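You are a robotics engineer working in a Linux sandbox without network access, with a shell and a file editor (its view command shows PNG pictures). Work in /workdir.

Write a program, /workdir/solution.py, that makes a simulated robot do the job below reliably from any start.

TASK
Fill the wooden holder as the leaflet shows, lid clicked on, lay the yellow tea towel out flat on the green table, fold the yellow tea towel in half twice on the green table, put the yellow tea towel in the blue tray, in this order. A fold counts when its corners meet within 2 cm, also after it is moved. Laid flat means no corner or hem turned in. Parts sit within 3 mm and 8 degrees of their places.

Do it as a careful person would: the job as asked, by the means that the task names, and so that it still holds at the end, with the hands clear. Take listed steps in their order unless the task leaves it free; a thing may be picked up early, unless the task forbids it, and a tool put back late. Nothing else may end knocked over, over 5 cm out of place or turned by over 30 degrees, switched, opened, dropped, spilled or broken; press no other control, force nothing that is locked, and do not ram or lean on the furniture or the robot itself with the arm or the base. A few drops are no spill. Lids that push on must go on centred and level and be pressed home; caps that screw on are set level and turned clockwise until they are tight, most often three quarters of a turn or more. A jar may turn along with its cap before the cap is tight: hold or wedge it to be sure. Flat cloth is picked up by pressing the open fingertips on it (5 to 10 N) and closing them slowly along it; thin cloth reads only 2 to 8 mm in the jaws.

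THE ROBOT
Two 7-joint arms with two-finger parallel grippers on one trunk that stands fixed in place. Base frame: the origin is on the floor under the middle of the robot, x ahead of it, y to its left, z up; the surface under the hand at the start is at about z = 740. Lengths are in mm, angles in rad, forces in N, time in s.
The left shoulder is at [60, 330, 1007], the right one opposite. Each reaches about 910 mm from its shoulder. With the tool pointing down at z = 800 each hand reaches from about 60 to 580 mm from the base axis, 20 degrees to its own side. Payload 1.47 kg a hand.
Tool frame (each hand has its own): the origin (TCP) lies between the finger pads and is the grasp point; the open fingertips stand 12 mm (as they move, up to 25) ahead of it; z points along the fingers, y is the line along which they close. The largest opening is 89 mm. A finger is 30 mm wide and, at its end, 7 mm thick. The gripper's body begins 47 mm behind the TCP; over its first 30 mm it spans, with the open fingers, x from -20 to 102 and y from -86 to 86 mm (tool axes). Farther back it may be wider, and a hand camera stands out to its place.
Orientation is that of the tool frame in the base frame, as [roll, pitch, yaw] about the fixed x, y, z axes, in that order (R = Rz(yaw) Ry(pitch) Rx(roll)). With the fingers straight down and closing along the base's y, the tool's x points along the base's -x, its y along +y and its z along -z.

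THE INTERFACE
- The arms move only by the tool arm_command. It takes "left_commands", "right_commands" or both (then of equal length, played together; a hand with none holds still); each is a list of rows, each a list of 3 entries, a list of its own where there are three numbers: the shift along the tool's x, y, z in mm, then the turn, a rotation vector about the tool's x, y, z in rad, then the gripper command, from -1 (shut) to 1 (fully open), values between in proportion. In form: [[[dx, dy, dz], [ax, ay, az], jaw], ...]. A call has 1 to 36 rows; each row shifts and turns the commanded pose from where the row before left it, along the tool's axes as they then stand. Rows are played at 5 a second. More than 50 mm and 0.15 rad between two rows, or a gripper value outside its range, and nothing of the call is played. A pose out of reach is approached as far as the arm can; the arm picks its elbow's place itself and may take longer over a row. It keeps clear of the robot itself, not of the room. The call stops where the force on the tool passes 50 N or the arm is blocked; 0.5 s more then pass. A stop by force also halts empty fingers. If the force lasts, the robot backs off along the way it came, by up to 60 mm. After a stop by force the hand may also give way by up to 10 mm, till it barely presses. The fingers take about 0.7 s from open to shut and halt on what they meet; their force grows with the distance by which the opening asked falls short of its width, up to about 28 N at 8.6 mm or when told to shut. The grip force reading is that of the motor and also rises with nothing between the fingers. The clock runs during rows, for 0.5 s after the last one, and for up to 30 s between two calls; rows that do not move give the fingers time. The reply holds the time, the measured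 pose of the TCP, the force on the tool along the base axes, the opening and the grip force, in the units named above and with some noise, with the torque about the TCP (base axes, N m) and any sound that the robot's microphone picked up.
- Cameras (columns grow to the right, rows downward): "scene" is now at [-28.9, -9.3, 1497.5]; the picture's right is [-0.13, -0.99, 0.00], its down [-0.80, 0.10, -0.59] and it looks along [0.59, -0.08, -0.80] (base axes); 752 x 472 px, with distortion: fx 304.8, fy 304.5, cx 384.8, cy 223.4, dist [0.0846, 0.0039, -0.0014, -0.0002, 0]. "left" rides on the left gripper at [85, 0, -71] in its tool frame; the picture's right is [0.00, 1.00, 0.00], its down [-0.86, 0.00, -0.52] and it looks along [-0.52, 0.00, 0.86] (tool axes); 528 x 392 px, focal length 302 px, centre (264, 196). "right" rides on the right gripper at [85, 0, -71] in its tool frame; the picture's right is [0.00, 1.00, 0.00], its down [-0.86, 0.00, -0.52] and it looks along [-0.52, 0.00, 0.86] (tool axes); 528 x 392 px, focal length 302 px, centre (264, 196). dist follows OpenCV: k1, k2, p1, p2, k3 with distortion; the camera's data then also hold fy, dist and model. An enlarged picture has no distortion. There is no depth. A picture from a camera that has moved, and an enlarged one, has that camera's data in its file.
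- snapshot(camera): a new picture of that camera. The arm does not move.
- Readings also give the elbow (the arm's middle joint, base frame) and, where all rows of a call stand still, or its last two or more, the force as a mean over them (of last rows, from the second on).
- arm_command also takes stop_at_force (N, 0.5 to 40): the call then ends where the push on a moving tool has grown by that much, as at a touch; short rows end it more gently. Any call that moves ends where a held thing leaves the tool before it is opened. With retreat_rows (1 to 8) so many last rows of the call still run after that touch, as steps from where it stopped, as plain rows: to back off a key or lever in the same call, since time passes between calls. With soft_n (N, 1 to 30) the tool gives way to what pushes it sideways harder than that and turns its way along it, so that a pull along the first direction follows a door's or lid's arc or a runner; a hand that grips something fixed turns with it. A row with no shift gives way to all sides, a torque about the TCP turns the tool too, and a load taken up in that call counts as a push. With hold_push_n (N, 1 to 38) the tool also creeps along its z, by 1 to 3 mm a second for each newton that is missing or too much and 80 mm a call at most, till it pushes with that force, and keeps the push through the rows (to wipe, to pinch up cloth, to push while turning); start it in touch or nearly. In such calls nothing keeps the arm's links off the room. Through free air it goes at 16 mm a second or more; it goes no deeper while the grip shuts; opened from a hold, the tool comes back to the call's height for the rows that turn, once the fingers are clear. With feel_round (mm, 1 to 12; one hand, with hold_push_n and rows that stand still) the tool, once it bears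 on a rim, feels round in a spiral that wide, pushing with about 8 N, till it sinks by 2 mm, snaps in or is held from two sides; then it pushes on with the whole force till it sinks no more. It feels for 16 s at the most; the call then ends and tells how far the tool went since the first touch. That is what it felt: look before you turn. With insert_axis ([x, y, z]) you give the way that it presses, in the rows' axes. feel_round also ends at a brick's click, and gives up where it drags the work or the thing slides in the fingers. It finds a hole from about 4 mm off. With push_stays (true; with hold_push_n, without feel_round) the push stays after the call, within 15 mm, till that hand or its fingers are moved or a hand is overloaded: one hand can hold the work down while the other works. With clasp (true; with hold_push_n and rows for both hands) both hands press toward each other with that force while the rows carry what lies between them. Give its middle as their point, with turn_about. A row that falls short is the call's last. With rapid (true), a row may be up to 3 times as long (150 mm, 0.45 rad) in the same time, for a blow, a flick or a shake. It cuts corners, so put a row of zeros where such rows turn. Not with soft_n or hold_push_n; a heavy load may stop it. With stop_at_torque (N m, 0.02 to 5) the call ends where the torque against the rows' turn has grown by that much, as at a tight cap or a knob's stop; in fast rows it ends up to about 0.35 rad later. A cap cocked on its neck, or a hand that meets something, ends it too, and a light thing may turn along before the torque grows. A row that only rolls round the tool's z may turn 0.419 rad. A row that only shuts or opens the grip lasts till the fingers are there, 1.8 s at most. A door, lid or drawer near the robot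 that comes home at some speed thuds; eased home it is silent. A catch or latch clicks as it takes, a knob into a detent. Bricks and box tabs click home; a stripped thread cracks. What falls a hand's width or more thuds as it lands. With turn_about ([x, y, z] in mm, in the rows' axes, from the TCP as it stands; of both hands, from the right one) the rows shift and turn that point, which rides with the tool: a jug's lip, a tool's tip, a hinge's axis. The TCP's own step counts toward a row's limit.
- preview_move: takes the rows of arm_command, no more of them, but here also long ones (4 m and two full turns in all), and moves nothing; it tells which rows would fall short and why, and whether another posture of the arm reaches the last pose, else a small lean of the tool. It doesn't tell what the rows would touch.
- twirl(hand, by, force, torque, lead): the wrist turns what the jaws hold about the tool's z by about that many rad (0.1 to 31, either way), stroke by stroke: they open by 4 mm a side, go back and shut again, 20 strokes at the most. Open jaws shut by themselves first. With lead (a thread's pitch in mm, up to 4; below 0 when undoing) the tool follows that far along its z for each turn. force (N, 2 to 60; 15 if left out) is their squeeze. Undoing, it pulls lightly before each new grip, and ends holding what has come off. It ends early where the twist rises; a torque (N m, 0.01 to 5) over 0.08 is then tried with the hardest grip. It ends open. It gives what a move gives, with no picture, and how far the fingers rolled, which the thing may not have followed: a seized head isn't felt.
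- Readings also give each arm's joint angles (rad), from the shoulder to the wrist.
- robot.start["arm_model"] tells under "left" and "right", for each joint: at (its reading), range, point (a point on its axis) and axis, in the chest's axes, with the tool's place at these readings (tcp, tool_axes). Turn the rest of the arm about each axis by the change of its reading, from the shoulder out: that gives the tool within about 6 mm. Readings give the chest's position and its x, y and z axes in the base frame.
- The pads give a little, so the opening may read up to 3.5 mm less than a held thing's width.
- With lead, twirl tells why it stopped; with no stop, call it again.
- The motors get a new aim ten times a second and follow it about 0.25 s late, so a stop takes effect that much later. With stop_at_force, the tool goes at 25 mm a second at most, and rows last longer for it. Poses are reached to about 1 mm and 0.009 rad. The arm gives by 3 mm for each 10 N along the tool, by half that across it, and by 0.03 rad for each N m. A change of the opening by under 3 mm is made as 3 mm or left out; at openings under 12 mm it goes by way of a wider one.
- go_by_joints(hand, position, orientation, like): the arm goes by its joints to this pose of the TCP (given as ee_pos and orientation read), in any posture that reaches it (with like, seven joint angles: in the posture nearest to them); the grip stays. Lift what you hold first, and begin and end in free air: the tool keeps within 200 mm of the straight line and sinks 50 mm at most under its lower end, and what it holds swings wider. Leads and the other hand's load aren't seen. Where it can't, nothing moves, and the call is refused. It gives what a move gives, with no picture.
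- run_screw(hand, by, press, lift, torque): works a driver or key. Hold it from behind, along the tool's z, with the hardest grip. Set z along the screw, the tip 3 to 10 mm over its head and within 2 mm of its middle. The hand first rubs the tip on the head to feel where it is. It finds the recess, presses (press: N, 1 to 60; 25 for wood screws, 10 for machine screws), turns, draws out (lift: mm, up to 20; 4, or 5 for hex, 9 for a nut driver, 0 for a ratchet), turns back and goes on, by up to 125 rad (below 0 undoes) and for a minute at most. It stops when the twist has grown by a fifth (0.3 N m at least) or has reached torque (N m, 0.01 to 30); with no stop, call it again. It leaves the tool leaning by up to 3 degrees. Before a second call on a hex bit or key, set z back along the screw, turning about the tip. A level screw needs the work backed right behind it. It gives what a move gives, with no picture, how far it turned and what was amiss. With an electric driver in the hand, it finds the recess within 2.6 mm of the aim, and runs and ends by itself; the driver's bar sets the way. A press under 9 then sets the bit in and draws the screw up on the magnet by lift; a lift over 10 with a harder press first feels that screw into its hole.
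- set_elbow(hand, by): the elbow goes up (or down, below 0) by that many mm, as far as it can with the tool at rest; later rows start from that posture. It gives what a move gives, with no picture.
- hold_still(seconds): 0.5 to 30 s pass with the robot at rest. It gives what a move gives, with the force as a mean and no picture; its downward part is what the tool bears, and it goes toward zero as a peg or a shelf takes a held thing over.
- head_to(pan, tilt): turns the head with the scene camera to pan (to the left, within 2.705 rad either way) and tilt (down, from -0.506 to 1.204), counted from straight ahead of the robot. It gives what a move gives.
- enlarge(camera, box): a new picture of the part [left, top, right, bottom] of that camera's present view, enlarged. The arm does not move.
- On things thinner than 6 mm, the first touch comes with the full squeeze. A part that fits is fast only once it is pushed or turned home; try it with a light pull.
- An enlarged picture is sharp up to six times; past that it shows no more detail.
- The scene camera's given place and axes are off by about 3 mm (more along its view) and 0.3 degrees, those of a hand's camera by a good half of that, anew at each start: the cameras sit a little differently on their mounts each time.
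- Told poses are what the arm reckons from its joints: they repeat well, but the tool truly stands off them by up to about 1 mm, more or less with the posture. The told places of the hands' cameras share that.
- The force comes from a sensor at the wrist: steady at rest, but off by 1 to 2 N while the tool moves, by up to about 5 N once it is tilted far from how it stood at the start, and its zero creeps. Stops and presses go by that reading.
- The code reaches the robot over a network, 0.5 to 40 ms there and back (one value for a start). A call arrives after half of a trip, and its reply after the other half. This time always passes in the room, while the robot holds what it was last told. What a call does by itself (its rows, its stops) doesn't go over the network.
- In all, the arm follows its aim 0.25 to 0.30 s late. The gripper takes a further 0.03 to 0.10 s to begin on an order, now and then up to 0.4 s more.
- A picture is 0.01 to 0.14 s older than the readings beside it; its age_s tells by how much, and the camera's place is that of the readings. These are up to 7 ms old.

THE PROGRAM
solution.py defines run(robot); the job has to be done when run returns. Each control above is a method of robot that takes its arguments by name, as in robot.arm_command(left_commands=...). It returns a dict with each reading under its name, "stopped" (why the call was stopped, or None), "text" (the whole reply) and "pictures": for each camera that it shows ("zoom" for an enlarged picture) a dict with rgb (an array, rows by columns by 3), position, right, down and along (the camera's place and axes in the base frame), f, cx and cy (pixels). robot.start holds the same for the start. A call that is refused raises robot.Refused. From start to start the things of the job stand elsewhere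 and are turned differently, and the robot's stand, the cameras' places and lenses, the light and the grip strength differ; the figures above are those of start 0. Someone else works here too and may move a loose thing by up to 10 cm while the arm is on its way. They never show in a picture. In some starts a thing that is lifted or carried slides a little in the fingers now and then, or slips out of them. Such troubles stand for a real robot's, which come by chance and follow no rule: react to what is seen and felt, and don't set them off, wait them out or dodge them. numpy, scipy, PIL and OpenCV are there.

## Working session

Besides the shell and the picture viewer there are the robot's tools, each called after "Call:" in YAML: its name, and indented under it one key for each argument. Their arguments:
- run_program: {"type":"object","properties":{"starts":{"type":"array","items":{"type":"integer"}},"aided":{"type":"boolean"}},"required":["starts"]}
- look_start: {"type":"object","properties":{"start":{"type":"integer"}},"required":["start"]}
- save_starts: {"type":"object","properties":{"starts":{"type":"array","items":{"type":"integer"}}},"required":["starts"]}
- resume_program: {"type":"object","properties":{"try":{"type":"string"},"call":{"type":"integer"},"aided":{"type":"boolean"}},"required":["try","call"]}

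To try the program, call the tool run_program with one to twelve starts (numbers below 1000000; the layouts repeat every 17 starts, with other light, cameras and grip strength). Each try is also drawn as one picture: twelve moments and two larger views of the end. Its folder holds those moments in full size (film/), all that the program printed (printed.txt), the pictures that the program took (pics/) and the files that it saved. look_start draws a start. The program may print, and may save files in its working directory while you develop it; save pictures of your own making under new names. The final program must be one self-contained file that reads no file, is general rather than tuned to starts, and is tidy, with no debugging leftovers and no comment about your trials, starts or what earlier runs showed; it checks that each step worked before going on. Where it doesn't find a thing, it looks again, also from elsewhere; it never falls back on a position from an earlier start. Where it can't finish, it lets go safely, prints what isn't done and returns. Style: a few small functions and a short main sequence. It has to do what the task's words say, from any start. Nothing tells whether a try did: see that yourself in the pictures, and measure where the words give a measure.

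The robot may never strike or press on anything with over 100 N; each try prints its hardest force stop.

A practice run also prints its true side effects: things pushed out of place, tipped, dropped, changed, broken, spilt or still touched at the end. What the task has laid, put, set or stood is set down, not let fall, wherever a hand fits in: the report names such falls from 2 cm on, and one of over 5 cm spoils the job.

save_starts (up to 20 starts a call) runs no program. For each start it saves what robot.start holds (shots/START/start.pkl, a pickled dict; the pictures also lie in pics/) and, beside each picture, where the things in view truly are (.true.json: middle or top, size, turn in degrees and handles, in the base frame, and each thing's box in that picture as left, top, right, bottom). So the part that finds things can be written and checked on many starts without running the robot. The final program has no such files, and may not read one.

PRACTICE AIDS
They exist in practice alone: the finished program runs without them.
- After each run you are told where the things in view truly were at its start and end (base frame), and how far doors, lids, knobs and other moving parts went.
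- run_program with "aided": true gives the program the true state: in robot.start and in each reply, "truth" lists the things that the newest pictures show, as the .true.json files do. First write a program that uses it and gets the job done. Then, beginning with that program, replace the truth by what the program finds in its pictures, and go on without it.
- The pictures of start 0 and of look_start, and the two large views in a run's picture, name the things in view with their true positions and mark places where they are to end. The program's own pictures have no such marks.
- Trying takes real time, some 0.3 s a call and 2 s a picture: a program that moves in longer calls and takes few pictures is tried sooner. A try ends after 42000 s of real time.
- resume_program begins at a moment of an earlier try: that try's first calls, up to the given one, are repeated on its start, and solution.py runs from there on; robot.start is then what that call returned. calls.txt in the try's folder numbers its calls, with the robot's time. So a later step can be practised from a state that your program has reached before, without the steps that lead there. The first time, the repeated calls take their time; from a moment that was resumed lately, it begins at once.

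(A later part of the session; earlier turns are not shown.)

```bash
cd /workdir; cat dev/towel.py
```

```text
# ---------------------------------------------------------------- handling the towel

RNG = np.random.default_rng()
TRY = dict(force=8, nod=-0.5, until=14, nod1=0.0, hgap=40, hin=30, hside=24, iron=3, wider=14, apart=6, gap2=78, in2=35, carry='ridge')
TRAY = np.array([299.0, 229.0])


def pinch_pose(hand, xy, outward, gap, leeway=3, least_pitch=0.0, later=0.0):
    """The effort and the hand's pose with the fingertips down at xy, closing across the heading.

    The wrist must have room to turn by `later`.
    """
    ahead, choices = bearing(hand, xy), []
    for flip, skew in product((0, np.pi), np.arange(-leeway, leeway + 1) * np.pi / 12):
        twist = wrap(outward + flip + skew - ahead)
        way = heading(ahead + twist) * np.sign(np.cos(twist))
        for pitch in np.arange(least_pitch, 0.65, 0.05):
            place = at_height(xy + 12 * np.sin(pitch) * way, TABLE + 15 * np.sin(pitch))
            p = tips_at(pose(xy, 0, ahead + twist, pitch * way), place, gap)
            if abs(twist) < 2.5 and in_reach(hand, raised(p, 50)):
                stoop = pitch * (4 if np.cos(twist) > 0 else 8)
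                choices.append((stoop + abs(skew) + 0.3 * max(abs(twist), abs(twist + later)), p))
                break
    return min(choices, key=lambda choice: choice[0], default=(np.inf, None))


@dataclass
class Spot:
    """A place for a pinch."""
    xy: np.ndarray
    outward: float  # heading of the ridge that the fingers make, toward the towel's edge
    gap: float
    quality: float = 1.0


def spot_inside(corner):
    """The pinch for a place of the outline. Heaped cloth seems to reach farther from the head than it does."""
    true = corner.quality > TRUE_CORNER
    inset = 31 if true else 36 + 20 * max(np.cos(corner.outward - angle_of(corner.xy)), 0)
    return Spot(corner.xy - inset * heading(corner.outward), corner.outward, 46 if true else 56, corner.quality)


def spot_on_hem(corner, away, facing):
    """The pinch at the end of a hem, with the ridge along that hem."""
    return Spot(corner - TRY["hside"] * heading(away) - TRY["hin"] * heading(facing), away, TRY["hgap"])


def giving_way(hand, xy, other):
    """The lean of a hand that makes room for the other arm, which reaches past it."""
    crowding = np.clip(2 - SIDE[hand] * (xy[1] - other[1]) / 100, 0, 1) * np.clip((other[0] - xy[0]) / 100, 0, 1)
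    return 0.6 * crowding * heading(bearing(hand, xy))


class Towel:
    """Spreads, folds and carries the towel."""

    def __init__(self, rig, table, holder):
        self.rig, self.table, self.front = rig, table, table[0][0]
        self.lane = min(140, placed(holder, prism(box(*HOLDER[:2]), 0, 0))[:, 1].min() - 80)  # leftmost way past the holder
        self.grid = Map(table[0] - 40, table[1] + 40, 4)
        self.free, self.tray, self.missed = np.ones(self.grid.shape, bool), None, []
        self.twist = {}  # for each hand that holds cloth: its heading less that of the way out from the other hand

    def observe(self, tag="observe"):
        """The towel as the head sees it with the empty hands out of the way."""
        rig, (low, high) = self.rig, self.table
        for hand in SIDE.keys() - self.twist.keys():
            rig.park(hand)
        whole = rig.view("scene")
        cloth = Cloth(whole, low - [0, 40], high + [0, 40], 2.5)
        if cloth.area < 5000:
            raise Trouble("the towel is nowhere to be seen")
        if not self.twist:
            self.update_map(whole, cloth)
        frame = cloth.frame()
        close = rig.close_view("scene", whole, at_height(frame.mean(0) + 1.15 * (frame - frame.mean(0)), TABLE))
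        cloth = self.cloth_in(close, frame.min(0) - 40, frame.max(0) + 40)
        towel_note(tag, close, cloth)
        return cloth

    def update_map(self, view, cloth):
        """Notes where the table is free, and where the tray stands. What the towel hides stays as it was."""
        grid, (low, high), colour = self.grid, self.table, colours(view)
        bare = ndimage.distance_transform_edt(cloth.grid.value(cloth.mask, grid.xy) < 0.5) > 3
        self.free[bare] = grid.layer(view, colour["green"], TABLE)[bare] > 0.5
        inside = np.minimum(grid.xy - low, high - grid.xy).min(-1)
        free = self.free | (inside < 10)
        self.clear = (ndimage.distance_transform_edt(free) - ndimage.distance_transform_edt(~free)) * grid.cell
        self.room = np.minimum(self.clear, inside)
        blue = largest_patch(ndimage.binary_opening(grid.layer(view, colour["blue"], TABLE + 22) > 0.5))
        if blue.sum() * grid.cell ** 2 > 0.85 * TRAY.prod():
            frame = cv2.boxPoints(cv2.minAreaRect(np.float32(grid.xy[blue]))).astype(float)
            self.tray = frame.mean(0), angle_of(max(frame[1] - frame[0], frame[2] - frame[1], key=np.linalg.norm))
        if self.tray:
            self.clear = np.maximum(self.clear, self.depth_in_tray(grid.xy) - 12)

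    def depth_in_tray(self, points):
        middle, turn = self.tray
        return (TRAY / 2 - abs(turned(points - middle, -turn))).min(-1)

    def cloth_in(self, view, low, high):
        return Cloth(view, np.maximum(low, [self.front - 4, -np.inf]), high)

    def place_for(self, length, width, turns=np.radians(np.arange(-20, 21, 4)), cost=None, reach=90):
        """Middle and heading of a free place near the table's front, with the length running away from the robot."""
        middles = Map((self.front + length / 2, -250), (self.front + length / 2 + reach, 250), 5).xy.reshape(-1, 2)
        points = np.stack(np.meshgrid(np.linspace(-0.5, 0.5, 17) * length, np.linspace(-0.5, 0.5, 13) * width), -1)
        choices = []
        for turn in turns:
            clear = self.grid.value(self.room, middles[:, None] + turned(points.reshape(-1, 2), turn)).min(1)
            score = np.minimum(clear, 25) + 0.15 * np.minimum(clear, 50) - 0.03 * abs(middles[:, 1] + 200 * turn)
            score -= cost(middles, turn) if cost else 0.2 * middles[:, 0] + 20 * abs(turn)
            choices.append((score.max(), middles[score.argmax()], turn, clear[score.argmax()]))
        note("place", *max(choices, key=lambda choice: choice[0])[1:])
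        return max(choices, key=lambda choice: choice[0])[1:3]

    # -- holding

    def holding(self, hand, xy, z, outward, lean=(0, 0)):
        """The pose at which the held place is there, with its outer side turned that way."""
        now, ahead = self.rig.pose(hand)[3], bearing(hand, xy)
        turn = now + wrap(outward + self.twist[hand] - now)
        p = upright(hand, xy, TABLE + z + 25, ahead + np.clip(turn - ahead, -2.6, 2.6), lean)
        return tips_at(p, at_height(xy, TABLE + z), 0)

    def tips(self, hand):
        return placed(self.rig.pose(hand), [0, 0, -finger_reach(0)]) - [0, 0, TABLE]

    def holds(self, hand):
        return self.rig.width(hand) > 0.5

    def carry(self, goals, step=25, **options):
        """Moves hands that hold cloth, and checks that they still do."""
        stopped = self.rig.move(goals, step=step, **options)
        if not all(map(self.holds, self.twist)):
            note("LOST", [self.rig.width(hand) for hand in self.twist], self.rig.state["stopped"])
            raise Lost
        if stopped and "stop_at_force" not in options:
            note("stopped", self.rig.state["stopped"][:200])

    def edge(self):
        """How the two hands stand: the middle's x, y and height, the heading from right to left, the spacing."""
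        left, right = self.tips("left"), self.tips("right")
        line = np.pi / 2 + wrap(angle_of(left - right) - np.pi / 2)
        return np.array([*(left + right) / 2, line, np.linalg.norm(left - right)])

    def sweep(self, edges, step=25, leans=None, **options):
        """Takes the two hands through a list of edges."""
        stops, goals = [self.edge()], {hand: [] for hand in SIDE}
        for edge in np.array(edges, float):
            count = 1 + int(np.linalg.norm((edge - stops[-1]) * [1, 1, 1, 300, 0]) / 75)
            stops += list(np.linspace(stops[-1], edge, count + 1)[1:])
        for (x, y, z, line, spacing), (hand, side) in product(stops[1:], SIDE.items()):
            own, other = [x, y] + side * spacing / 2 * np.outer([1, -1], heading(line))
            lean = giving_way(hand, own, other) + np.clip((245 - spacing) / 150, 0, 0.4) * unit(other - own)
            lean = leans[hand] if leans else lean
            goals[hand].append(self.holding(hand, own, z, line + (side - 1) * np.pi / 2, lean))
        self.carry(goals, step, **options)

    def pinch(self, grips, gap, until=0, drift=(0, 0)):
        """Presses open fingertips on the cloth and closes them along it; tells whether they all hold it.

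        grips gives each hand's pose and the heading of the cloth's edge there. From the gap `until` on the
        fingers shut clear of the table. The hands go `drift` far for each millimetre that a finger closes.
        """
        rig = self.rig
        for hand, (p, _) in grips.items():
            rig.move({hand: raised(p, 30)}, gap=gap, step=25, rest=1)
            if np.linalg.norm(rig.pose(hand)[:2] - p[:2]) > 10:
                note("NOT REACHED", hand, rig.pose(hand) - p, rig.state["text"][:300])
                raise Lost
            rig.move({hand: raised(p, -8)}, step=5, stop_at_force=4)
        z0, t0 = [round(float(rig.pose(hand)[2] - p[2]), 1) for hand, (p, _) in grips.items()], TAP.t
        if all(rig.pose(hand)[2] < p[2] + 16 for hand, (p, _) in grips.items()):
            closing = [(np.r_[np.multiply(drift, (gap - g) / 2), finger_reach(g) - finger_reach(gap), 0, 0, 0], g)
                       for g in [*np.linspace(gap, until, 10), until]]
            rig.play({hand: [(rig.pose(hand) + shift, g) for shift, g in closing] for hand in grips}, hold_push_n=TRY["force"])
            z0 += ["T"] + [round(float(np.dot(rig.state[hand + "_torque"][:2], heading(p[3]))), 2) for hand, (p, _) in grips.items()]
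            if until:
                rig.move({hand: raised(rig.pose(hand), 6) for hand in grips})
                rig.move({hand: rig.pose(hand) for hand in grips}, gap=0, rest=1)
        w, t1 = [rig.width(hand) for hand in grips], TAP.t
        rig.move({hand: raised(rig.pose(hand), 16) for hand in grips}, step=8)
        held = all(self.holds(hand) and rig.width(hand) < 22 for hand in grips)
        note("PINCHED", "+".join(grips), gap, until, TRY["force"], "ok" if held else "EMPTY", z0, t1 - t0, w, [rig.width(hand) for hand in grips], *[p[3:] for p, _ in grips.values()])
        if held:
            self.twist.update({hand: rig.pose(hand)[3] - outward for hand, (_, outward) in grips.items()})
        else:
            rig.move({hand: rig.pose(hand) for hand in grips}, gap=gap, rest=1)
            rig.move({hand: raised(rig.pose(hand), 60) for hand in grips})
        return held

    def release(self, gap=50, hands=SIDE):
        """Opens the fingers that hold cloth and lifts them off it."""
        rig, hands = self.rig, [hand for hand in hands if self.twist.pop(hand, None) is not None]
        if hands:
            note("   release at", [self.tips(hand) for hand in hands])
            rig.move({hand: rig.pose(hand) for hand in hands}, gap=gap, rest=2)
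            rig.move({hand: raised(rig.pose(hand), 60) for hand in hands}, step=30)

    def put_down(self):
        """After a mishap, lets whatever is still held sink onto the free middle of the table."""
        self.release(hands=[hand for hand in self.twist if not self.holds(hand)])
        if any(self.tips(hand)[2] > 60 or self.tips(hand)[0] < self.front for hand in self.twist):
            for hand in SIDE.keys() - self.twist.keys():
                self.rig.park(hand)
            y, ways = self.place_for(*TOWEL)[0][1], {}
            for hand in self.twist:
                own = y + 110 * SIDE[hand] * (len(self.twist) - 1)
                stops = [(self.tips(hand)[:2], 480), ((self.front + 300, own), 480), ((self.front + 150, own), 30)]
                ways[hand] = [self.holding(hand, xy, z, SIDE[hand] * np.pi / 2) for xy, z in stops]
            self.rig.move(ways, step=25)
        self.release()

    # -- spreading

    def plan(self, hand, spot):
        """The effort and the pose of a pinch from which the hand can turn the ridge to its own side."""
        true = spot.quality > TRUE_CORNER
        effort, p = pinch_pose(hand, spot.xy, spot.outward, spot.gap, 1 if true else 3,
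                               later=true * wrap(SIDE[hand] * np.pi / 2 - spot.outward))
        if p is not None:
            fingers = spot.xy + np.outer([-1, 0, 1], (spot.gap / 2 + 4) * heading(p[3] + np.pi / 2))
            effort += 30 * (self.grid.value(self.clear, fingers).min() < 13 or fingers[:, 0].min() < self.front + 8)
            effort += 20 * sum(np.linalg.norm(spot.xy - xy) < 30 for xy in self.missed)
        return effort, p

    def choose_spots(self, cloth, chance):
        """Places for the hands: far apart, and best of all a true corner for the left one."""
        depth = ndimage.distance_transform_edt(cloth.mask) * cloth.grid.cell
        spots = [spot for spot in map(spot_inside, cloth.places()) if cloth.grid.value(depth, spot.xy[None])[0] > 12]
        worth = {(hand, k): 0.7 * np.tanh(3 * spot.quality) - 0.15 * self.plan(hand, spot)[0] + chance * RNG.random()
                 for hand in SIDE for k, spot in enumerate(spots)}
        choices = [(value - 1.5, {hand: spots[k]}) for (hand, k), value in worth.items()]
        for (i, a), (j, b) in permutations(enumerate(spots), 2):
            line, apart = angle_of(a.xy - b.xy), np.linalg.norm(a.xy - b.xy)
            if apart > 185 and np.sin(line) > -0.2:
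                value = 2.5 * (a.quality > TRUE_CORNER) + 0.003 * min(apart, 330) + 0.3 * np.sin(line)
                choices.append((value + worth["left", i] + worth["right", j], {"left": a, "right": b}))
        value, chosen = max(choices, key=lambda choice: choice[0], default=(-np.inf, None))
        if value == -np.inf:
            raise Trouble("the towel is out of reach")
        return chosen

    def pinch_spots(self, spots):
        """Pinches up places of the towel, the nearer one first."""
        for hand in sorted(spots, key=lambda hand: spots[hand].xy[0]):
            spot = spots[hand]
            note("pinch", hand, spot.xy, spot.quality, spot.outward, true_miss(spot.xy + 33 * heading(spot.outward)))
            p = self.plan(hand, spot)[1]
            self.rig.move({hand: upright(hand, p, TABLE + 140, p[3])}, gap=spot.gap)
            self.missed.append(spot.xy)
            if not self.pinch({hand: (p, spot.outward)}, spot.gap):
                raise Lost
            self.missed.pop()
            outward = spot.outward
            if spot.quality < TRUE_CORNER:
                self.twist[hand], outward = -1.3 * SIDE[hand], SIDE[hand] * np.pi / 2
            if len(self.twist) < len(spots):
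                lean = giving_way(hand, spot.xy, spots[OTHER[hand]].xy) - [0, 0.2 * SIDE[hand]]
                self.carry({hand: self.holding(hand, spot.xy, 22, outward, lean)})
        self.missed.clear()

    def stretch(self):
        """Lifts the towel and pulls it taut between the hands; returns their spacing."""
        x, y, _, line, spacing = self.edge()
        spacing, high = max(spacing - 10, 180), [self.front + 130, min(self.lane - 130, -40), 470, np.pi / 2]
        self.sweep([[x, y, 200, line, spacing], [*high, spacing]], 30, rest=2)
        self.sweep([[*high, 540]], 5, stop_at_force=2.5)
        self.sweep([[*high, self.edge()[4] - 6]])
        towel_peek(self.rig, "stretched", self.edge()[4])
        return self.edge()[4]

    def lay_forward(self, middle, turn, length, low=16):
        """Draws what hangs from the hands over the table's front edge, so that it comes to lie behind them."""
        line, spacing, ahead = turn + np.pi / 2, self.edge()[4], heading(turn)
        start, end = middle - (middle[0] - self.front + 70) / ahead[0] * ahead, middle + (length / 2 - 25) * ahead
        self.sweep([[*start, length + 30, line, spacing], [*start, length / 2, line, spacing]], 30, rest=2)
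        self.sweep([[*(end - 60 * ahead), low + 30, line, spacing], [*end, low, line, spacing]], 20)

    def open_out(self, spots, keep_hold):
        """Lifts the towel by these places and lays it out; the left hand may keep hold of its corner."""
        self.pinch_spots(spots)
        if len(self.twist) == 1:
            hand, = self.twist
            self.carry({hand: self.holding(hand, self.tips(hand)[:2], 200, SIDE[hand] * np.pi / 2)})
            return self.put_down()
        spacing = self.stretch()
        if spacing < 280:
            self.lay_forward(*self.place_for(*TOWEL), TOWEL[0])
        else:
            length = np.interp(spacing, [280, 380], [420, 340])
            self.lay_forward(np.array([self.front + 35 + length / 2, self.lane - spacing / 2]), 0, length, low=42)
        self.release(56, ["right"] if keep_hold else SIDE)
        if keep_hold:
            self.carry({"left": self.holding("left", self.tips("left")[:2], 30, np.pi / 2, np.array([0, -0.35]))})

    def next_corner(self, cloth):
        """The pinch at the other end of the hem that leaves the left hand on the left, or None."""
        held, ends = self.tips("left")[:2], []
        for corner in cloth.corners:
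            away, way = np.linalg.norm(corner.xy - held), angle_of(corner.xy - held)
            fits = corner.quality > 0.2 and 170 < away < 460 and abs(wrap(way - corner.outward - np.pi / 4)) < 0.5
            if corner.quality > 0.15:
                note("    next?", corner.xy, corner.quality, away, wrap(way - corner.outward), fits)
            if fits:
                ends.append((wrap(way - np.pi), spot_on_hem(corner.xy, corner.outward + np.pi / 4, corner.outward - np.pi / 4)))
        spot = min(ends, key=lambda end: end[0], default=(0, None))[1]
        return spot if spot and self.plan("right", spot)[0] < 20 else None

    def pinch_hem(self, corners, facing, later):
        """Pinches both corners of a short hem, with wrists that can then turn by `later`."""
        rig, grips = self.rig, {}
        for hand in sorted(corners, key=lambda hand: corners[hand][0]):
            xy, other = corners[hand], corners[OTHER[hand]]
            spot = spot_on_hem(xy, angle_of(xy - other), facing)
            note("pinch", hand, xy, 1.0, true_miss(xy))
            p = pinch_pose(hand, spot.xy, spot.outward, spot.gap, 0, 0.4 * (other[0] - xy[0] > 200), later)[1]
            if p is None:
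                note("NOT IN REACH")
                raise Lost
            rig.move({hand: [upright(hand, p, TABLE + 140, p[3], p[4:]), raised(p, 40)]}, gap=spot.gap)
            grips[hand] = p, spot.outward
        if not self.pinch(grips, spot.gap):
            raise Lost

    def iron(self, gap, shifts, force=3):
        """Sets the held ridges on the table and opens the fingers along them, while each hand makes its shift."""
        rig = self.rig
        rig.move({hand: raised(rig.pose(hand), -self.tips(hand)[2] - 6) for hand in shifts}, step=4, stop_at_force=2)
        rig.play({hand: [(rig.pose(hand) + np.r_[shift * g / gap, finger_reach(g) - finger_reach(0), 0, 0, 0], g)
                         for g in np.linspace(0, gap, 1 + int(gap / 8))] for hand, shift in shifts.items()}, hold_push_n=force)
        self.release(gap)

    def let_lie(self, facing):
        """Lets go of a hem so that it unrolls the way it faces."""
        gap, line = TRY["hgap"] + TRY["wider"], heading(self.edge()[3])
        self.iron(gap, {hand: gap / 2 * heading(facing) + TRY["apart"] * side * line for hand, side in SIDE.items()})

    def turn_aside(self, left, right, facing):
        """Lays a short hem that faces the robot down on the left; returns where its corners then are."""
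        self.pinch_hem({"left": right, "right": left}, facing, wrap(np.pi / 2 - facing))
        x, y, _, line, spacing = self.edge()
        near, lane = self.front + 190, min(self.lane - 30, 20)
        self.sweep([[x, y, 200, line, spacing], [near + 45, lane - 250, 450, 1.05, spacing]], 30, rest=3)
        self.sweep([[near + 10, lane - 240, 140, 0.7, spacing], [near, lane - 50, 30, 0, spacing], [near, lane, 16, 0, spacing]], 20)
        self.let_lie(np.pi / 2)
        cloth = self.observe()
        return [cloth.tip_near((near + side * 155, lane + 35), np.pi / 2 - side * np.pi / 4) for side in (-1, 1)]

    def use_hem(self, left, right):
        """Lays the towel out by a short hem, which must not turn over under the fingers."""
        facing = wrap(angle_of(left - right) - np.pi / 2)
        note("HEM", facing, np.linalg.norm(left - right))
        if abs(facing) > 1.85:
            left, right = self.turn_aside(left, right, facing)
            facing = wrap(angle_of(left - right) - np.pi / 2)
        self.pinch_hem({"left": left, "right": right}, facing, -facing)
        self.stretch()
        middle, turn = self.place_for(*TOWEL)
        self.lay_forward(middle, turn, TOWEL[0])
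        self.let_lie(turn)

    def spread(self):
        """Works from any corner along the hems to a short one, and by that lays the towel out flat."""
        hems = kept = 0
        for attempt in range(40):
            cloth = self.observe()
            hem = cloth.short_hem() if hems < 3 else None
            if TAP.t > TRY.get("limit", 1e9):
                break
            try:
                if cloth.is_folded(0) and not self.twist:
                    return cloth
                if hem:
                    hems += 1
                    self.release(56)
                    self.rig.park("left")
                    self.use_hem(*hem)
                elif self.twist:
                    spot, kept = self.next_corner(cloth), kept + 1
                    self.open_out({"right": spot}, kept < 3) if spot else self.release(56)
                else:
                    spots, hems, kept = self.choose_spots(cloth, min(0.05 * attempt, 0.5)), 0, 0
                    self.open_out(spots, len(spots) == 2 and spots["left"].quality > TRUE_CORNER)
            except Lost:
                self.put_down()
        self.release()
        raise Trouble("the towel does not lie flat")

    # -- folding

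    def aim(self, hand, side, p):
        """Finds the middle of a side again with the hand's camera, and corrects the pose p for it."""
        if p is None:
            note("NOT IN REACH")
            raise Lost
        above = upright(hand, p, TABLE + 280, p[3])
        self.rig.move({hand: above - np.r_[200 * above[4:], 0, 0, 0, 0]}, gap=FULL_GAP, rest=1)
        view = self.rig.view(hand)
        xy = self.cloth_in(view, side.xy - 290, side.xy + 290).middle_of(side)
        note("side", hand, side.xy, None if xy is None else xy - side.xy, side.outward, *towel_state())
        keep("side", view, xy=side.xy, outward=side.outward, truth=TAP.truth.get("yellow tea towel"))
        if xy is None:
            note("NOT THERE")
            raise Lost
        return p + np.r_[xy - side.xy, 0, 0, 0, 0]

    def pinch_ridge(self, sides, gap, until):
        """Pinches up a ridge across the towel, by the very middles of two sides at once."""
        grips = {}
        for hand, side, inset, pitch in sides:
            p = pinch_pose(hand, side.xy - inset * heading(side.outward), side.outward, gap, 0, pitch)[1]
            p = self.aim(hand, side, p)
            self.rig.move({hand: raised(p, 40)}, gap=gap, step=30)
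            grips[hand] = p, side.outward
        if not self.pinch(grips, gap, until):
            raise Lost

    def halves(self, hand):
        """How far the towel reaches to either side of the ridge, as that hand's camera sees it."""
        view, steps = self.rig.view(hand), np.arange(50, 170, 0.5)
        rows = np.stack(np.broadcast_arrays(np.arange(-12, 13, 3)[:, None], np.multiply.outer([1, -1], steps)[:, None]), -1)
        points = at_height(self.tips(hand)[:2] + turned(rows, self.edge()[3]), TABLE + 2)
        covered = sample(colours(view)["green"], view.pixels(points)) < 0.5
        keep("halves", view, points=points)
        return np.median(steps[covered.argmin(-1)], axis=1)

    def halve(self, cloth):
        """The first fold. It is laid a little askew, so that the arms can pass each other for the second."""
        _, right, _, left = cloth.sides()
        self.pinch_ridge([("left", left, 26, 0), ("right", right, 26, 0)], 36, 0)
        x, y, _, line, spacing = self.edge()
        self.sweep([[x, y, TOWEL[0] / 2 + 30, line, spacing]], 15, rest=2)
        towel_peek(self.rig, "draped", spacing)
        askew = wrap(self.tray[1], np.pi)
        place = self.place_for(TOWEL[0] / 2, TOWEL[1], (-0.2, 0.2), lambda xy, turn: 0.2 * xy[:, 0] + 25 * abs(turn - askew))
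        self.lay_forward(*place, TOWEL[0] / 2)
        self.release(30)

    def quarter(self, cloth):
        """The second fold, across the first, with its crease toward the tray."""
        hems, _, crease, _ = cloth.sides()
        near = "left" if hems.xy[1] > crease.xy[1] else "right"
        self.pinch_ridge([(near, hems, TRY["in2"], 0.25), (OTHER[near], crease, 26, 0)], TRY["gap2"], TRY["until"])
        x, y, _, line, spacing = self.edge()
        leans = {near: 0.25 * heading(crease.outward), OTHER[near]: np.zeros(2)}
        self.sweep([[x, y, 34, line, spacing]], 8, leans)
        ridge_note(self, near, "real")
        self.sweep([[x, y, 175, line, spacing]], 15, leans)
        towel_peek(self.rig, "draped", spacing)
        tray, askew = self.tray[0], wrap(self.tray[1], np.pi)
        turn = -SIDE[near] * np.clip(-SIDE[near] * askew, 0.2, 0.35)
        middle, _ = self.place_for(TOWEL[0] / 2, TOWEL[1] / 2 + 90, [turn],
                                   lambda xy, _: 0.06 * abs((xy - tray) @ heading(askew)) + 0.03 * xy[:, 0], 170)
        line, way = line + wrap(turn - line, np.pi), heading(turn - np.pi / 2)
        self.sweep([[*(middle - 125 * way), 175, line, spacing]], 20, leans, rest=3)
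        leans = {hand: lean + TRY["nod"] * way for hand, lean in leans.items()}
        self.sweep([[*(middle + along * way), z, line, spacing] for along, z in [(-110, 135), (15, 40), (65, 16)]], 12, leans)
        towel_peek(self.rig, "folded", spacing, self.rig.width("left"), self.rig.width("right"))
        self.release(30)

    # -- putting it away

    def scoop(self, crease):
        """Grips all layers at the middle of the crease: one finger pins them while the other pushes them up."""
        ahead, gap = heading(crease.outward), 78
        if TRY["carry"] == "ridge":
            p = self.aim("right", crease, pinch_pose("right", crease.xy - 24 * ahead, crease.outward, 60, 0)[1])
            if not self.pinch({"right": (p, crease.outward)}, 60, 16):
                raise Lost
            return 24
        p = self.aim("right", crease, pinch_pose("right", crease.xy - 21 * ahead, crease.outward + np.pi / 2, gap, 0)[1])
        p = tips_at(p - np.r_[0, 0, 0, 0, TRY["carry"] * ahead], placed(p, [0, 0, -finger_reach(gap)]), gap)
        if not self.pinch({"right": (p, crease.outward)}, gap, 0, -ahead) or self.rig.width("right") < 7:
            raise Lost
        return 45

    def put_away(self, cloth):
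        """Draws the folded towel by its crease over the rim into the tray."""
        hand, crease, (tray, turn) = "right", cloth.sides()[1], self.tray
        note("tray", tray, turn, TAP.truth.get("tray"))
        lead = self.scoop(crease)
        outward = -np.pi / 2 + wrap(turn, np.pi)
        start, way = self.tips(hand)[:2], heading(outward)
        end = tray - 165 * way
        knee = end - 0.45 * max((end - start) @ way, 0) * way
        curve = [self.holding(hand, (1 - s) ** 2 * start + 2 * s * (1 - s) * knee + s * s * end, 22,
                              crease.outward + s * wrap(outward - crease.outward)) for s in np.linspace(0, 1, 7)[1:]]
        self.carry({hand: curve}, 15)
        towel_close(self.rig, "turned", end)
        high = 45 if lead == 24 else 62
        self.carry({hand: [self.holding(hand, tray + across * way, z, outward)
                           for across, z in [(-140, high), (-90, high), (-30, 42), (82 - lead, 20)]]}, 12)
        towel_close(self.rig, "in the tray", tray)
        self.iron(66, {hand: np.zeros(2)}) if lead == 24 else self.release(40)

    def tidy(self):
        """Spreads the towel, folds it twice and puts it away, going on each time from what is seen of it."""
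        cloth, stage = self.spread(), 0
        for attempt in range(8):
            note("STAGE", stage)
            try:
                (self.halve, self.quarter, self.put_away)[stage](cloth)
                stage += 1
            except Lost:
                self.put_down()
            cloth = self.observe(("observe", "fold1", "fold2", "tray")[stage])
            if stage == 3:
                return
            if not cloth.is_folded(stage):
                cloth, stage = self.spread(), 0
        raise Trouble("the towel is not folded and in the tray")
```

```bash
cd /workdir; cat dev/dbg.py dev/e16.py dev/e5.py dev/mock.py /tmp/t2.py dev/m25.py dev/m15.py dev/m18.py dev/m19.py dev/edit.py
```

```text
# ---- development helpers
import pickle, time, os
np.set_printoptions(precision=2, suppress=True, linewidth=200)
TAP = None; LOG = []
class Tap:
    """Wraps the robot: keeps the truth."""
    def __init__(s, robot):
        global TAP
        TAP = s
        s._r = robot; s.start = robot.start; s.Refused = robot.Refused; s.truth = {}; s.n = 0; s.last = None; s.t0 = time.time(); s.t = 0
        s._note(robot.start)
    def _note(s, r):
        for t in r.get('truth') or []: s.truth[t['name']] = t
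        s.last = r; s.t = r.get('time', s.t)
        return r
    def __getattr__(s, name):
        def f(**kw):
            r = getattr(s._r, name)(**kw); s.n += 1
            if 'sound' in r.get('text', '') or 'heard' in r.get('text', ''): note('SOUND', [l for l in r['text'].split('\n') if 'sound' in l or 'heard' in l])
            return s._note(r)
        return f
def note(*a):
    with open('notes.txt', 'a') as f:
        print(f'[{TAP.n} {TAP.t:.0f}s]', *[round(float(x), 2) if isinstance(x, (float, np.floating)) else x for x in a], file=f)
def keep(tag, v, **kw):
    with open('log.pkl', 'ab') as f:
        pickle.dump(dict(tag=tag, n=TAP.n, **(vars(v) if v is not None else {}), **kw), f)
def show(g, tag, h):
    r = g.state
    note(f"{tag} {h[0]} {np.round(g.pose(h)[:3],1).tolist()} {np.round(g.pose(h)[3:],2).tolist()} F={r[h+'_contact_force']} w={r[h+'_grip_width']} {'STOP '+r['stopped'][:70] if r['stopped'] else ''}")
def towel_state():
    t = TAP.truth.get('yellow tea towel')
    if not t: return ()
    C = np.array(t['own_corners'])
    return (C.astype(int).tolist(), 'open', t['lies_open'], 'top', t['top_z'], 'sides', np.linalg.norm(C - np.roll(C, -1, 0), axis=1).round(), 'diag', np.linalg.norm(C[:2] - C[2:], axis=1).round())
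def towel_note(tag, view, cloth):
    note(tag.upper(), 'area', round(cloth.area / 1000), cloth.lengths().round(), [round(float(c.quality), 2) for c in cloth.corners[:5]], *towel_state())
    keep(tag, view, truth=TAP.truth.get('yellow tea towel'), low=cloth.grid.low, high=cloth.grid.xy[-1, -1])
def towel_peek(rig, tag, *a):
    v = rig.view('scene')
    note('  ' + tag, *a, *towel_state())
    keep('peek ' + tag, v, truth=TAP.truth.get('yellow tea towel'))
def towel_close(rig, tag, xy, *a):
    v = rig.view('scene')
    note('  ' + tag, *a, *towel_state())
    keep('close ' + tag, rig.close_view('scene', v, prism(box(340, 340) + xy[:2], TABLE, TABLE + 120)), truth=TAP.truth.get('yellow tea towel'))
def true_miss(xy):
    t = TAP.truth.get('yellow tea towel')
    return 'miss %d' % np.linalg.norm(np.array(t['own_corners'])[:, :2] - xy, axis=1).min() if t else ''
def ridge_note(t, near, tag):
    got = [t.halves(h) for h in (near, OTHER[near])]
    T = TAP.truth.get('yellow tea towel'); d = None
    if T:
        t.rig.view('scene'); C = np.array(TAP.truth['yellow tea towel']['own_corners'], float)
        d = (C[:, :2] - t.tips(near)[:2]) @ heading(t.edge()[3] + np.pi / 2)
    note('RIDGE', tag, 'seen', *got, 'true', None if d is None else d.round(), 'w', t.rig.width(near), t.rig.width(OTHER[near]))
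def corners(rig):
    rig.view('scene')
    return np.array(TAP.truth['yellow tea towel']['own_corners'], float)[:, :2]
def ridge_cycles(t, cloth, variants):
    rig = t.rig; hems, _, crease, _ = cloth.sides(); depth = np.linalg.norm(hems.xy - crease.xy)
    near = "left" if hems.xy[1] > crease.xy[1] else "right"; far = OTHER[near]; C = corners(rig)
    for n, (gap, until) in enumerate(variants):
        order = np.argsort(C[:, 1]); R, L = order[:2], order[2:]
        left = unit(C[L].mean(0) - C[R].mean(0)); ahead = turned(left, -np.pi / 2); mid = C.mean(0); a = angle_of(ahead)
        if a * SIDE[near] > -0.08 or np.linalg.norm(C[L[0]] - C[L[1]]) > 25 or np.linalg.norm(C[R[0]] - C[R[1]]) > 25: note('cycles end', a); break
        G = {near: (pinch_pose(near, mid + 35 * ahead, a + np.pi, gap, 0, 0.25)[1], a + np.pi), far: (pinch_pose(far, mid + (depth - 26) * ahead, a, gap, 0, 0)[1], a)}
        for h, (p, _) in G.items(): rig.move({h: ([upright(h, p, TABLE + 140, p[3], p[4:])] if n == 0 else []) + [raised(p, 45)]}, gap=gap)
        note('BEFORE', ((C - mid) @ heading(a + np.pi / 2) * (1 if near == 'right' else -1)).round())
        if t.pinch(G, gap, until):
            rig.move({h: raised(rig.pose(h), 34 - t.tips(h)[2]) for h in G}, step=8)
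            ridge_note(t, near, f'g{gap}u{until}')
            t.iron(gap + 8, {h: np.zeros(2) for h in G}, 6)
        C = corners(rig); width = (C[L].mean(0) - C[R].mean(0)) @ left; note('   width', width)
        if width < 308:
            side = 1 if (C.mean(0) - hems.xy) @ left < 0 else -1; shift = side * (width / 2 - 45) * left
            rig.move({h: raised(p, 35) + np.r_[shift, 0, 0, 0, 0] for h, (p, _) in G.items()}, gap=30, rest=1)
            for h, (p, _) in G.items(): rig.move({h: raised(rig.pose(h), -40)}, step=5, stop_at_force=3)
            rig.play({h: [(rig.pose(h) + np.r_[s * side * (325 - width) * left, 0, 0, 0, 0], 30) for s in np.linspace(0, 1, 6)] for h in G}, hold_push_n=4)
            rig.move({h: raised(rig.pose(h), 40) for h in G})
            C = corners(rig); note('   smoothed', (C[L].mean(0) - C[R].mean(0)) @ left)
def run(robot):
    robot = Tap(robot); rig = Rig(robot)
    rig.park('right'); rig.park('left')
    table = find_table(rig.view('scene'))
    f = Filling(rig, table)
    try:
        f.fill()
    except Trouble as e:
        note('TROUBLE', e); print(e); return
    note('PART1 DONE real', time.time()-robot.t0, 'scene error', rig.scene_error, 'holder', f.holder)
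    rig.park('left')
    table = find_table(rig.view('scene'))
    t = Towel(rig, table, f.holder)
    TRY['limit'] = robot.t + 600
    try:
        cloth = t.spread(); note('STAGE', 0)
        t.halve(cloth); cloth = t.observe('fold1')
        if not cloth.is_folded(1): raise Trouble('fold 1')
        variants = [(54, 0), (54, 14), (66, 14), (78, 0), (78, 14), (78, 24)]
        ridge_cycles(t, cloth, [variants[k] for k in RNG.permutation(6)[:5 if robot.t < 750 else 2]])
        note('STAGE', 1); t.quarter(t.observe('fold1')); cloth = t.observe('fold2')
        ways = [('ridge', 0.0, 0.025)[k] for k in RNG.permutation(3)]
        for k, TRY['carry'] in enumerate(ways):
            note('CARRY', TRY['carry'])
            try:
                if k == 2: t.put_away(cloth); t.observe('tray'); break
                crease = cloth.sides()[1]; t.scoop(crease); xy = t.tips('right')[:2]
                t.carry({'right': [t.holding('right', xy + s * heading(crease.outward), z, crease.outward) for s, z in [(10, 45), (30, 18)]]}, 12)
                t.iron(66, {'right': np.zeros(2)}) if TRY['carry'] == 'ridge' else t.release(40)
            except Lost:
                note('LOST'); t.put_down()
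            cloth = t.observe('fold2')
    except (Trouble, Lost) as e:
        note('TROUBLE', e); print(e); t.release()
    note('real', time.time()-robot.t0)
def run(robot):
    robot = Tap(robot); rig = Rig(robot)
    rig.park('right'); rig.park('left')
    table = find_table(rig.view('scene'))
    f = Filling(rig, table)
    try:
        f.fill()
    except Trouble as e:
        note('TROUBLE', e); print(e); return
    note('PART1 DONE real', time.time()-robot.t0, 'scene error', rig.scene_error, 'holder', f.holder)
    rig.park('left')
    table = find_table(rig.view('scene'))
    t = Towel(rig, table, f.holder)
    TRY['limit'] = robot.t + 600
    try:
        t.tidy()
    except Trouble as e:
        note('TROUBLE', e); print(e)
    note('real', time.time()-robot.t0)
"""Kinematic stand-in that only catches exceptions."""
import os, sys, pickle, numpy as np
from scipy.spatial.transform import Rotation as R
os.makedirs('/tmp/mock',exist_ok=True); os.chdir('/tmp/mock')
for f in ('notes.txt','log.pkl'):
    if os.path.exists(f): os.remove(f)
exec(open('/workdir/solution.py').read())
def loadlog(run):
    out=[]
    with open(f'/workdir/runs/{run}/log.pkl','rb') as f:
        while True:
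            try: out.append(pickle.load(f))
            except EOFError: return out
class Mock:
    Refused=Exception
    def __init__(s,pics):
        s.st=pickle.load(open('/workdir/shots/8/start.pkl','rb')); s.st['stopped']=None; s.st['text']=''; s.start=dict(s.st); s.pics=pics; s.k=0
    def pic(s):
        d=s.pics[min(s.k,len(s.pics)-1)]
        p=dict(rgb=d['rgb'],position=d['eye'],right=d['axes'][0],down=d['axes'][1],along=d['axes'][2],f=d['focal'][0],cx=d['centre'][0]+.5,cy=d['centre'][1]+.5)
        if d['k1']: p['dist']=[d['k1']]
        return dict(s.st,pictures={k:p for k in('scene','left','right','zoom')})
    def snapshot(s,camera): return s.pic()
    def enlarge(s,camera,box): return s.pic()
    def go_by_joints(s,hand,position,orientation,like=None):
        s.st[hand+'_ee_pos']=position; s.st[hand+'_orientation']=orientation; s.st[hand+'_joint angles']=[0]*7; s.k+=0; return dict(s.st)
    def arm_command(s,**kw):
        for h in('left','right'):
            rows=kw.get(h+'_commands')
            if not rows: continue
            assert len(rows)<=36
            if kw.get('stop_at_force')==3: rows=rows[:1]
            p=np.array(s.st[h+'_ee_pos']); r=R.from_euler('xyz',s.st[h+'_orientation'])
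            for d,a,j in rows:
                assert np.linalg.norm(d)<=50 and np.linalg.norm(a)<=.15,(d,a)
                p=p+r.apply(d); r=r*R.from_rotvec(a)
            s.st[h+'_ee_pos']=p.tolist(); s.st[h+'_orientation']=r.as_euler('xyz').tolist(); s.st[h+'_grip_width']=max(2.5,(j+1)*44.5)
        return dict(s.st)
exec(open('/workdir/dev/mock.py').read())
L=loadlog('029_start36')
H=[d for d in L if d['tag']=='compare'][-1]['holder']
def at(n): return [d for d in L if d['n']==n and 'rgb' in d][-1:]
m=Tap(Mock([d for d in L if d['tag']=='peek stretched'][:1])); rig=Rig(m)
table=(np.array([375.,-590]),np.array([1055.,590])); t=Towel(rig,table,H)
m._r.pics=[d for d in L if d['tag']=='peek folded'][-1:]; t.observe(); print('tray',t.tray)
for n in (221,244,308,331):
    m._r.pics=at(n); c=Cloth(rig.view('scene'),*table); t0=time.time(); s=t.choose_spots(c,0); print(n,s,time.time()-t0)
t.open_out(s,True); print(t.twist, t.next_corner(c))
t.open_out({'right':spot_on_hem(np.array([480,60.]),np.pi,np.pi/2)},True); t.release()
l=np.array([450,30.]); r=np.array([760,30.]); t.use_hem(r,l)
t.aim=lambda h,s,p:p
m._r.pics=at(446); t.halve(Cloth(rig.view('scene'),*table))
m._r.pics=at(471); c=Cloth(rig.view('scene'),*table); t.quarter(c)
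TAP.truth['yellow tea towel']=at(471)[0]['truth']; ridge_cycles(t,c,[(54,0),(78,14)])
m._r.pics=at(498); c=Cloth(rig.view('scene'),*table)
for TRY['carry'] in ('ridge',0.0):
    try: t.put_away(c)
    except Lost: print('lost'); t.put_down()
print('\n'.join(l[:170] for l in open('notes.txt').read().split('\n')[-45:]))
from m13 import *
# usage: m25.py cols run[:lo:hi] : hems found
ims=[]
for a in sys.argv[2:]:
    run,*rng=a.split(':'); lo,hi=(int(rng[0]),int(rng[1])) if rng else (0,9999)
    for d in loadlog(run):
        if 'low' in d and lo<=d['n']<=hi:
            v=mkview(d); c=Cloth(v,d['low']-[30,0],d['high']); g=c.grid
            im=np.uint8(np.nan_to_num(sample(v.rgb,v.pixels(at_height(g.xy,741)))))[...,::-1].copy()
            def px(p): return tuple(int(x) for x in ((np.array(p[:2])-g.low)/g.cell)[::-1].round())
            H=c.hems()
            for k,(h,ends) in enumerate(H):
                cv2.polylines(im,[np.array([px(p) for p in h])],False,[(0,0,255),(255,0,0),(255,0,255),(0,0,0)][k%4],3)
                for e in ends:
                    if e.quality>.15: cv2.circle(im,px(e.xy),int(4+12*e.quality),(255,255,255),2)
            im=im[::-1,::-1].copy(); cv2.putText(im,f"{run[9:]}:{d['n']} "+' '.join(str(len(h)) for h,_ in H),(3,18),0,.65,(255,255,255),2); ims.append(im)
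sheet(ims,int(sys.argv[1]),k=0.45)
from m13 import *
# usage: m15.py run [first] [last] : sheet of observations
ims=[]
for a in sys.argv[2:]:
    run,*rng=a.split(':'); lo,hi=(int(rng[0]),int(rng[1])) if rng else (0,9999)
    for d in loadlog(run):
        if 'low' in d and lo<=d['n']<=hi:
            v=mkview(d); c=Cloth(v,d['low']-[30,0],d['high']); T=np.array(d['truth']['own_corners']) if d.get('truth') else None
            ims.append(draw_cloth(v,c,T,text=f"{run[9:]}:{d['n']}"))
sheet(ims,int(sys.argv[1]),k=0.62)
import sys,re,glob,collections
pre=sys.argv[1]
for run in sorted(glob.glob(f'/workdir/runs/{pre}*')):
    out=[]; pend=[]
    for l in open(run+'/notes.txt'):
        m=re.match(r'\[(\d+) (\d+)s\] +(\S+) ?(.*)',l)
        if not m: continue
        n,t,k,r=m.groups(); w=r.split()
        if k in('OBSERVE','FOLD1','FOLD2','TRAY'): out.append(f'| {n}{"" if k[0]=="O" else " "+k} a{w[1]}')
        elif k=='pinch':
            q=re.search(r'\] (-?[\d.]+)',r); mm=re.search(r'miss (\d+)',r)
            out.append(f'{w[0][0]}{float(q[1]):.1f}'+(f'm{mm[1]}' if mm else ''))
        elif k=='PINCHED' and w[4]!='ok': out.append('EMPTY')
        elif k=='HEM': out.append(f'HEM{float(w[0]):.1f}/{float(w[1]):.0f}')
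        elif k=='stretched': out.append('S%d'%float(w[0]))
        elif k=='STAGE': out.append('STAGE'+w[0])
        elif k=='PART1': out.append(f'holder {t}s')
        elif k in('LOST','NOT','stopped','TROUBLE','ASTRAY'): out.append(k+(w[0] if k=='NOT' else '')+n)
    print(run[-7:],' '.join(out))
from off import *
# usage: m19.py cols width run:lo:hi[:tagprefix] ... : raw kept pictures
ims=[]
for a in sys.argv[3:]:
    run,lo,hi,*tag=a.split(':')
    for d in loadlog(run):
        if int(lo)<=d['n']<=int(hi) and 'rgb' in d and (not tag or any(d['tag'].startswith(t) for t in tag[0].split(','))):
            im=bgr(d['rgb'])
            if d['tag'].startswith('peek') and im.shape[1]>700: im=cv2.resize(im[40:400,150:630],None,fx=1.5,fy=1.5,interpolation=cv2.INTER_CUBIC)
            cv2.putText(im,f"{run[9:]}:{d['n']} {d['tag']}",(5,22),0,.7,(0,0,255),2); ims.append(im)
mont(ims,'/workdir/view/m.png',int(sys.argv[1]),int(sys.argv[2]))
def sub(f, a, b, n=1):
    s=open(f).read(); assert s.count(a)>=1, (f, a[:60]); open(f,'w').write(s.replace(a,b,n))
def between(f, a, b, new):
    s=open(f).read(); i=s.index(a); j=s.index(b,i) if b else len(s); open(f,'w').write(s[:i]+new+s[j:])
```

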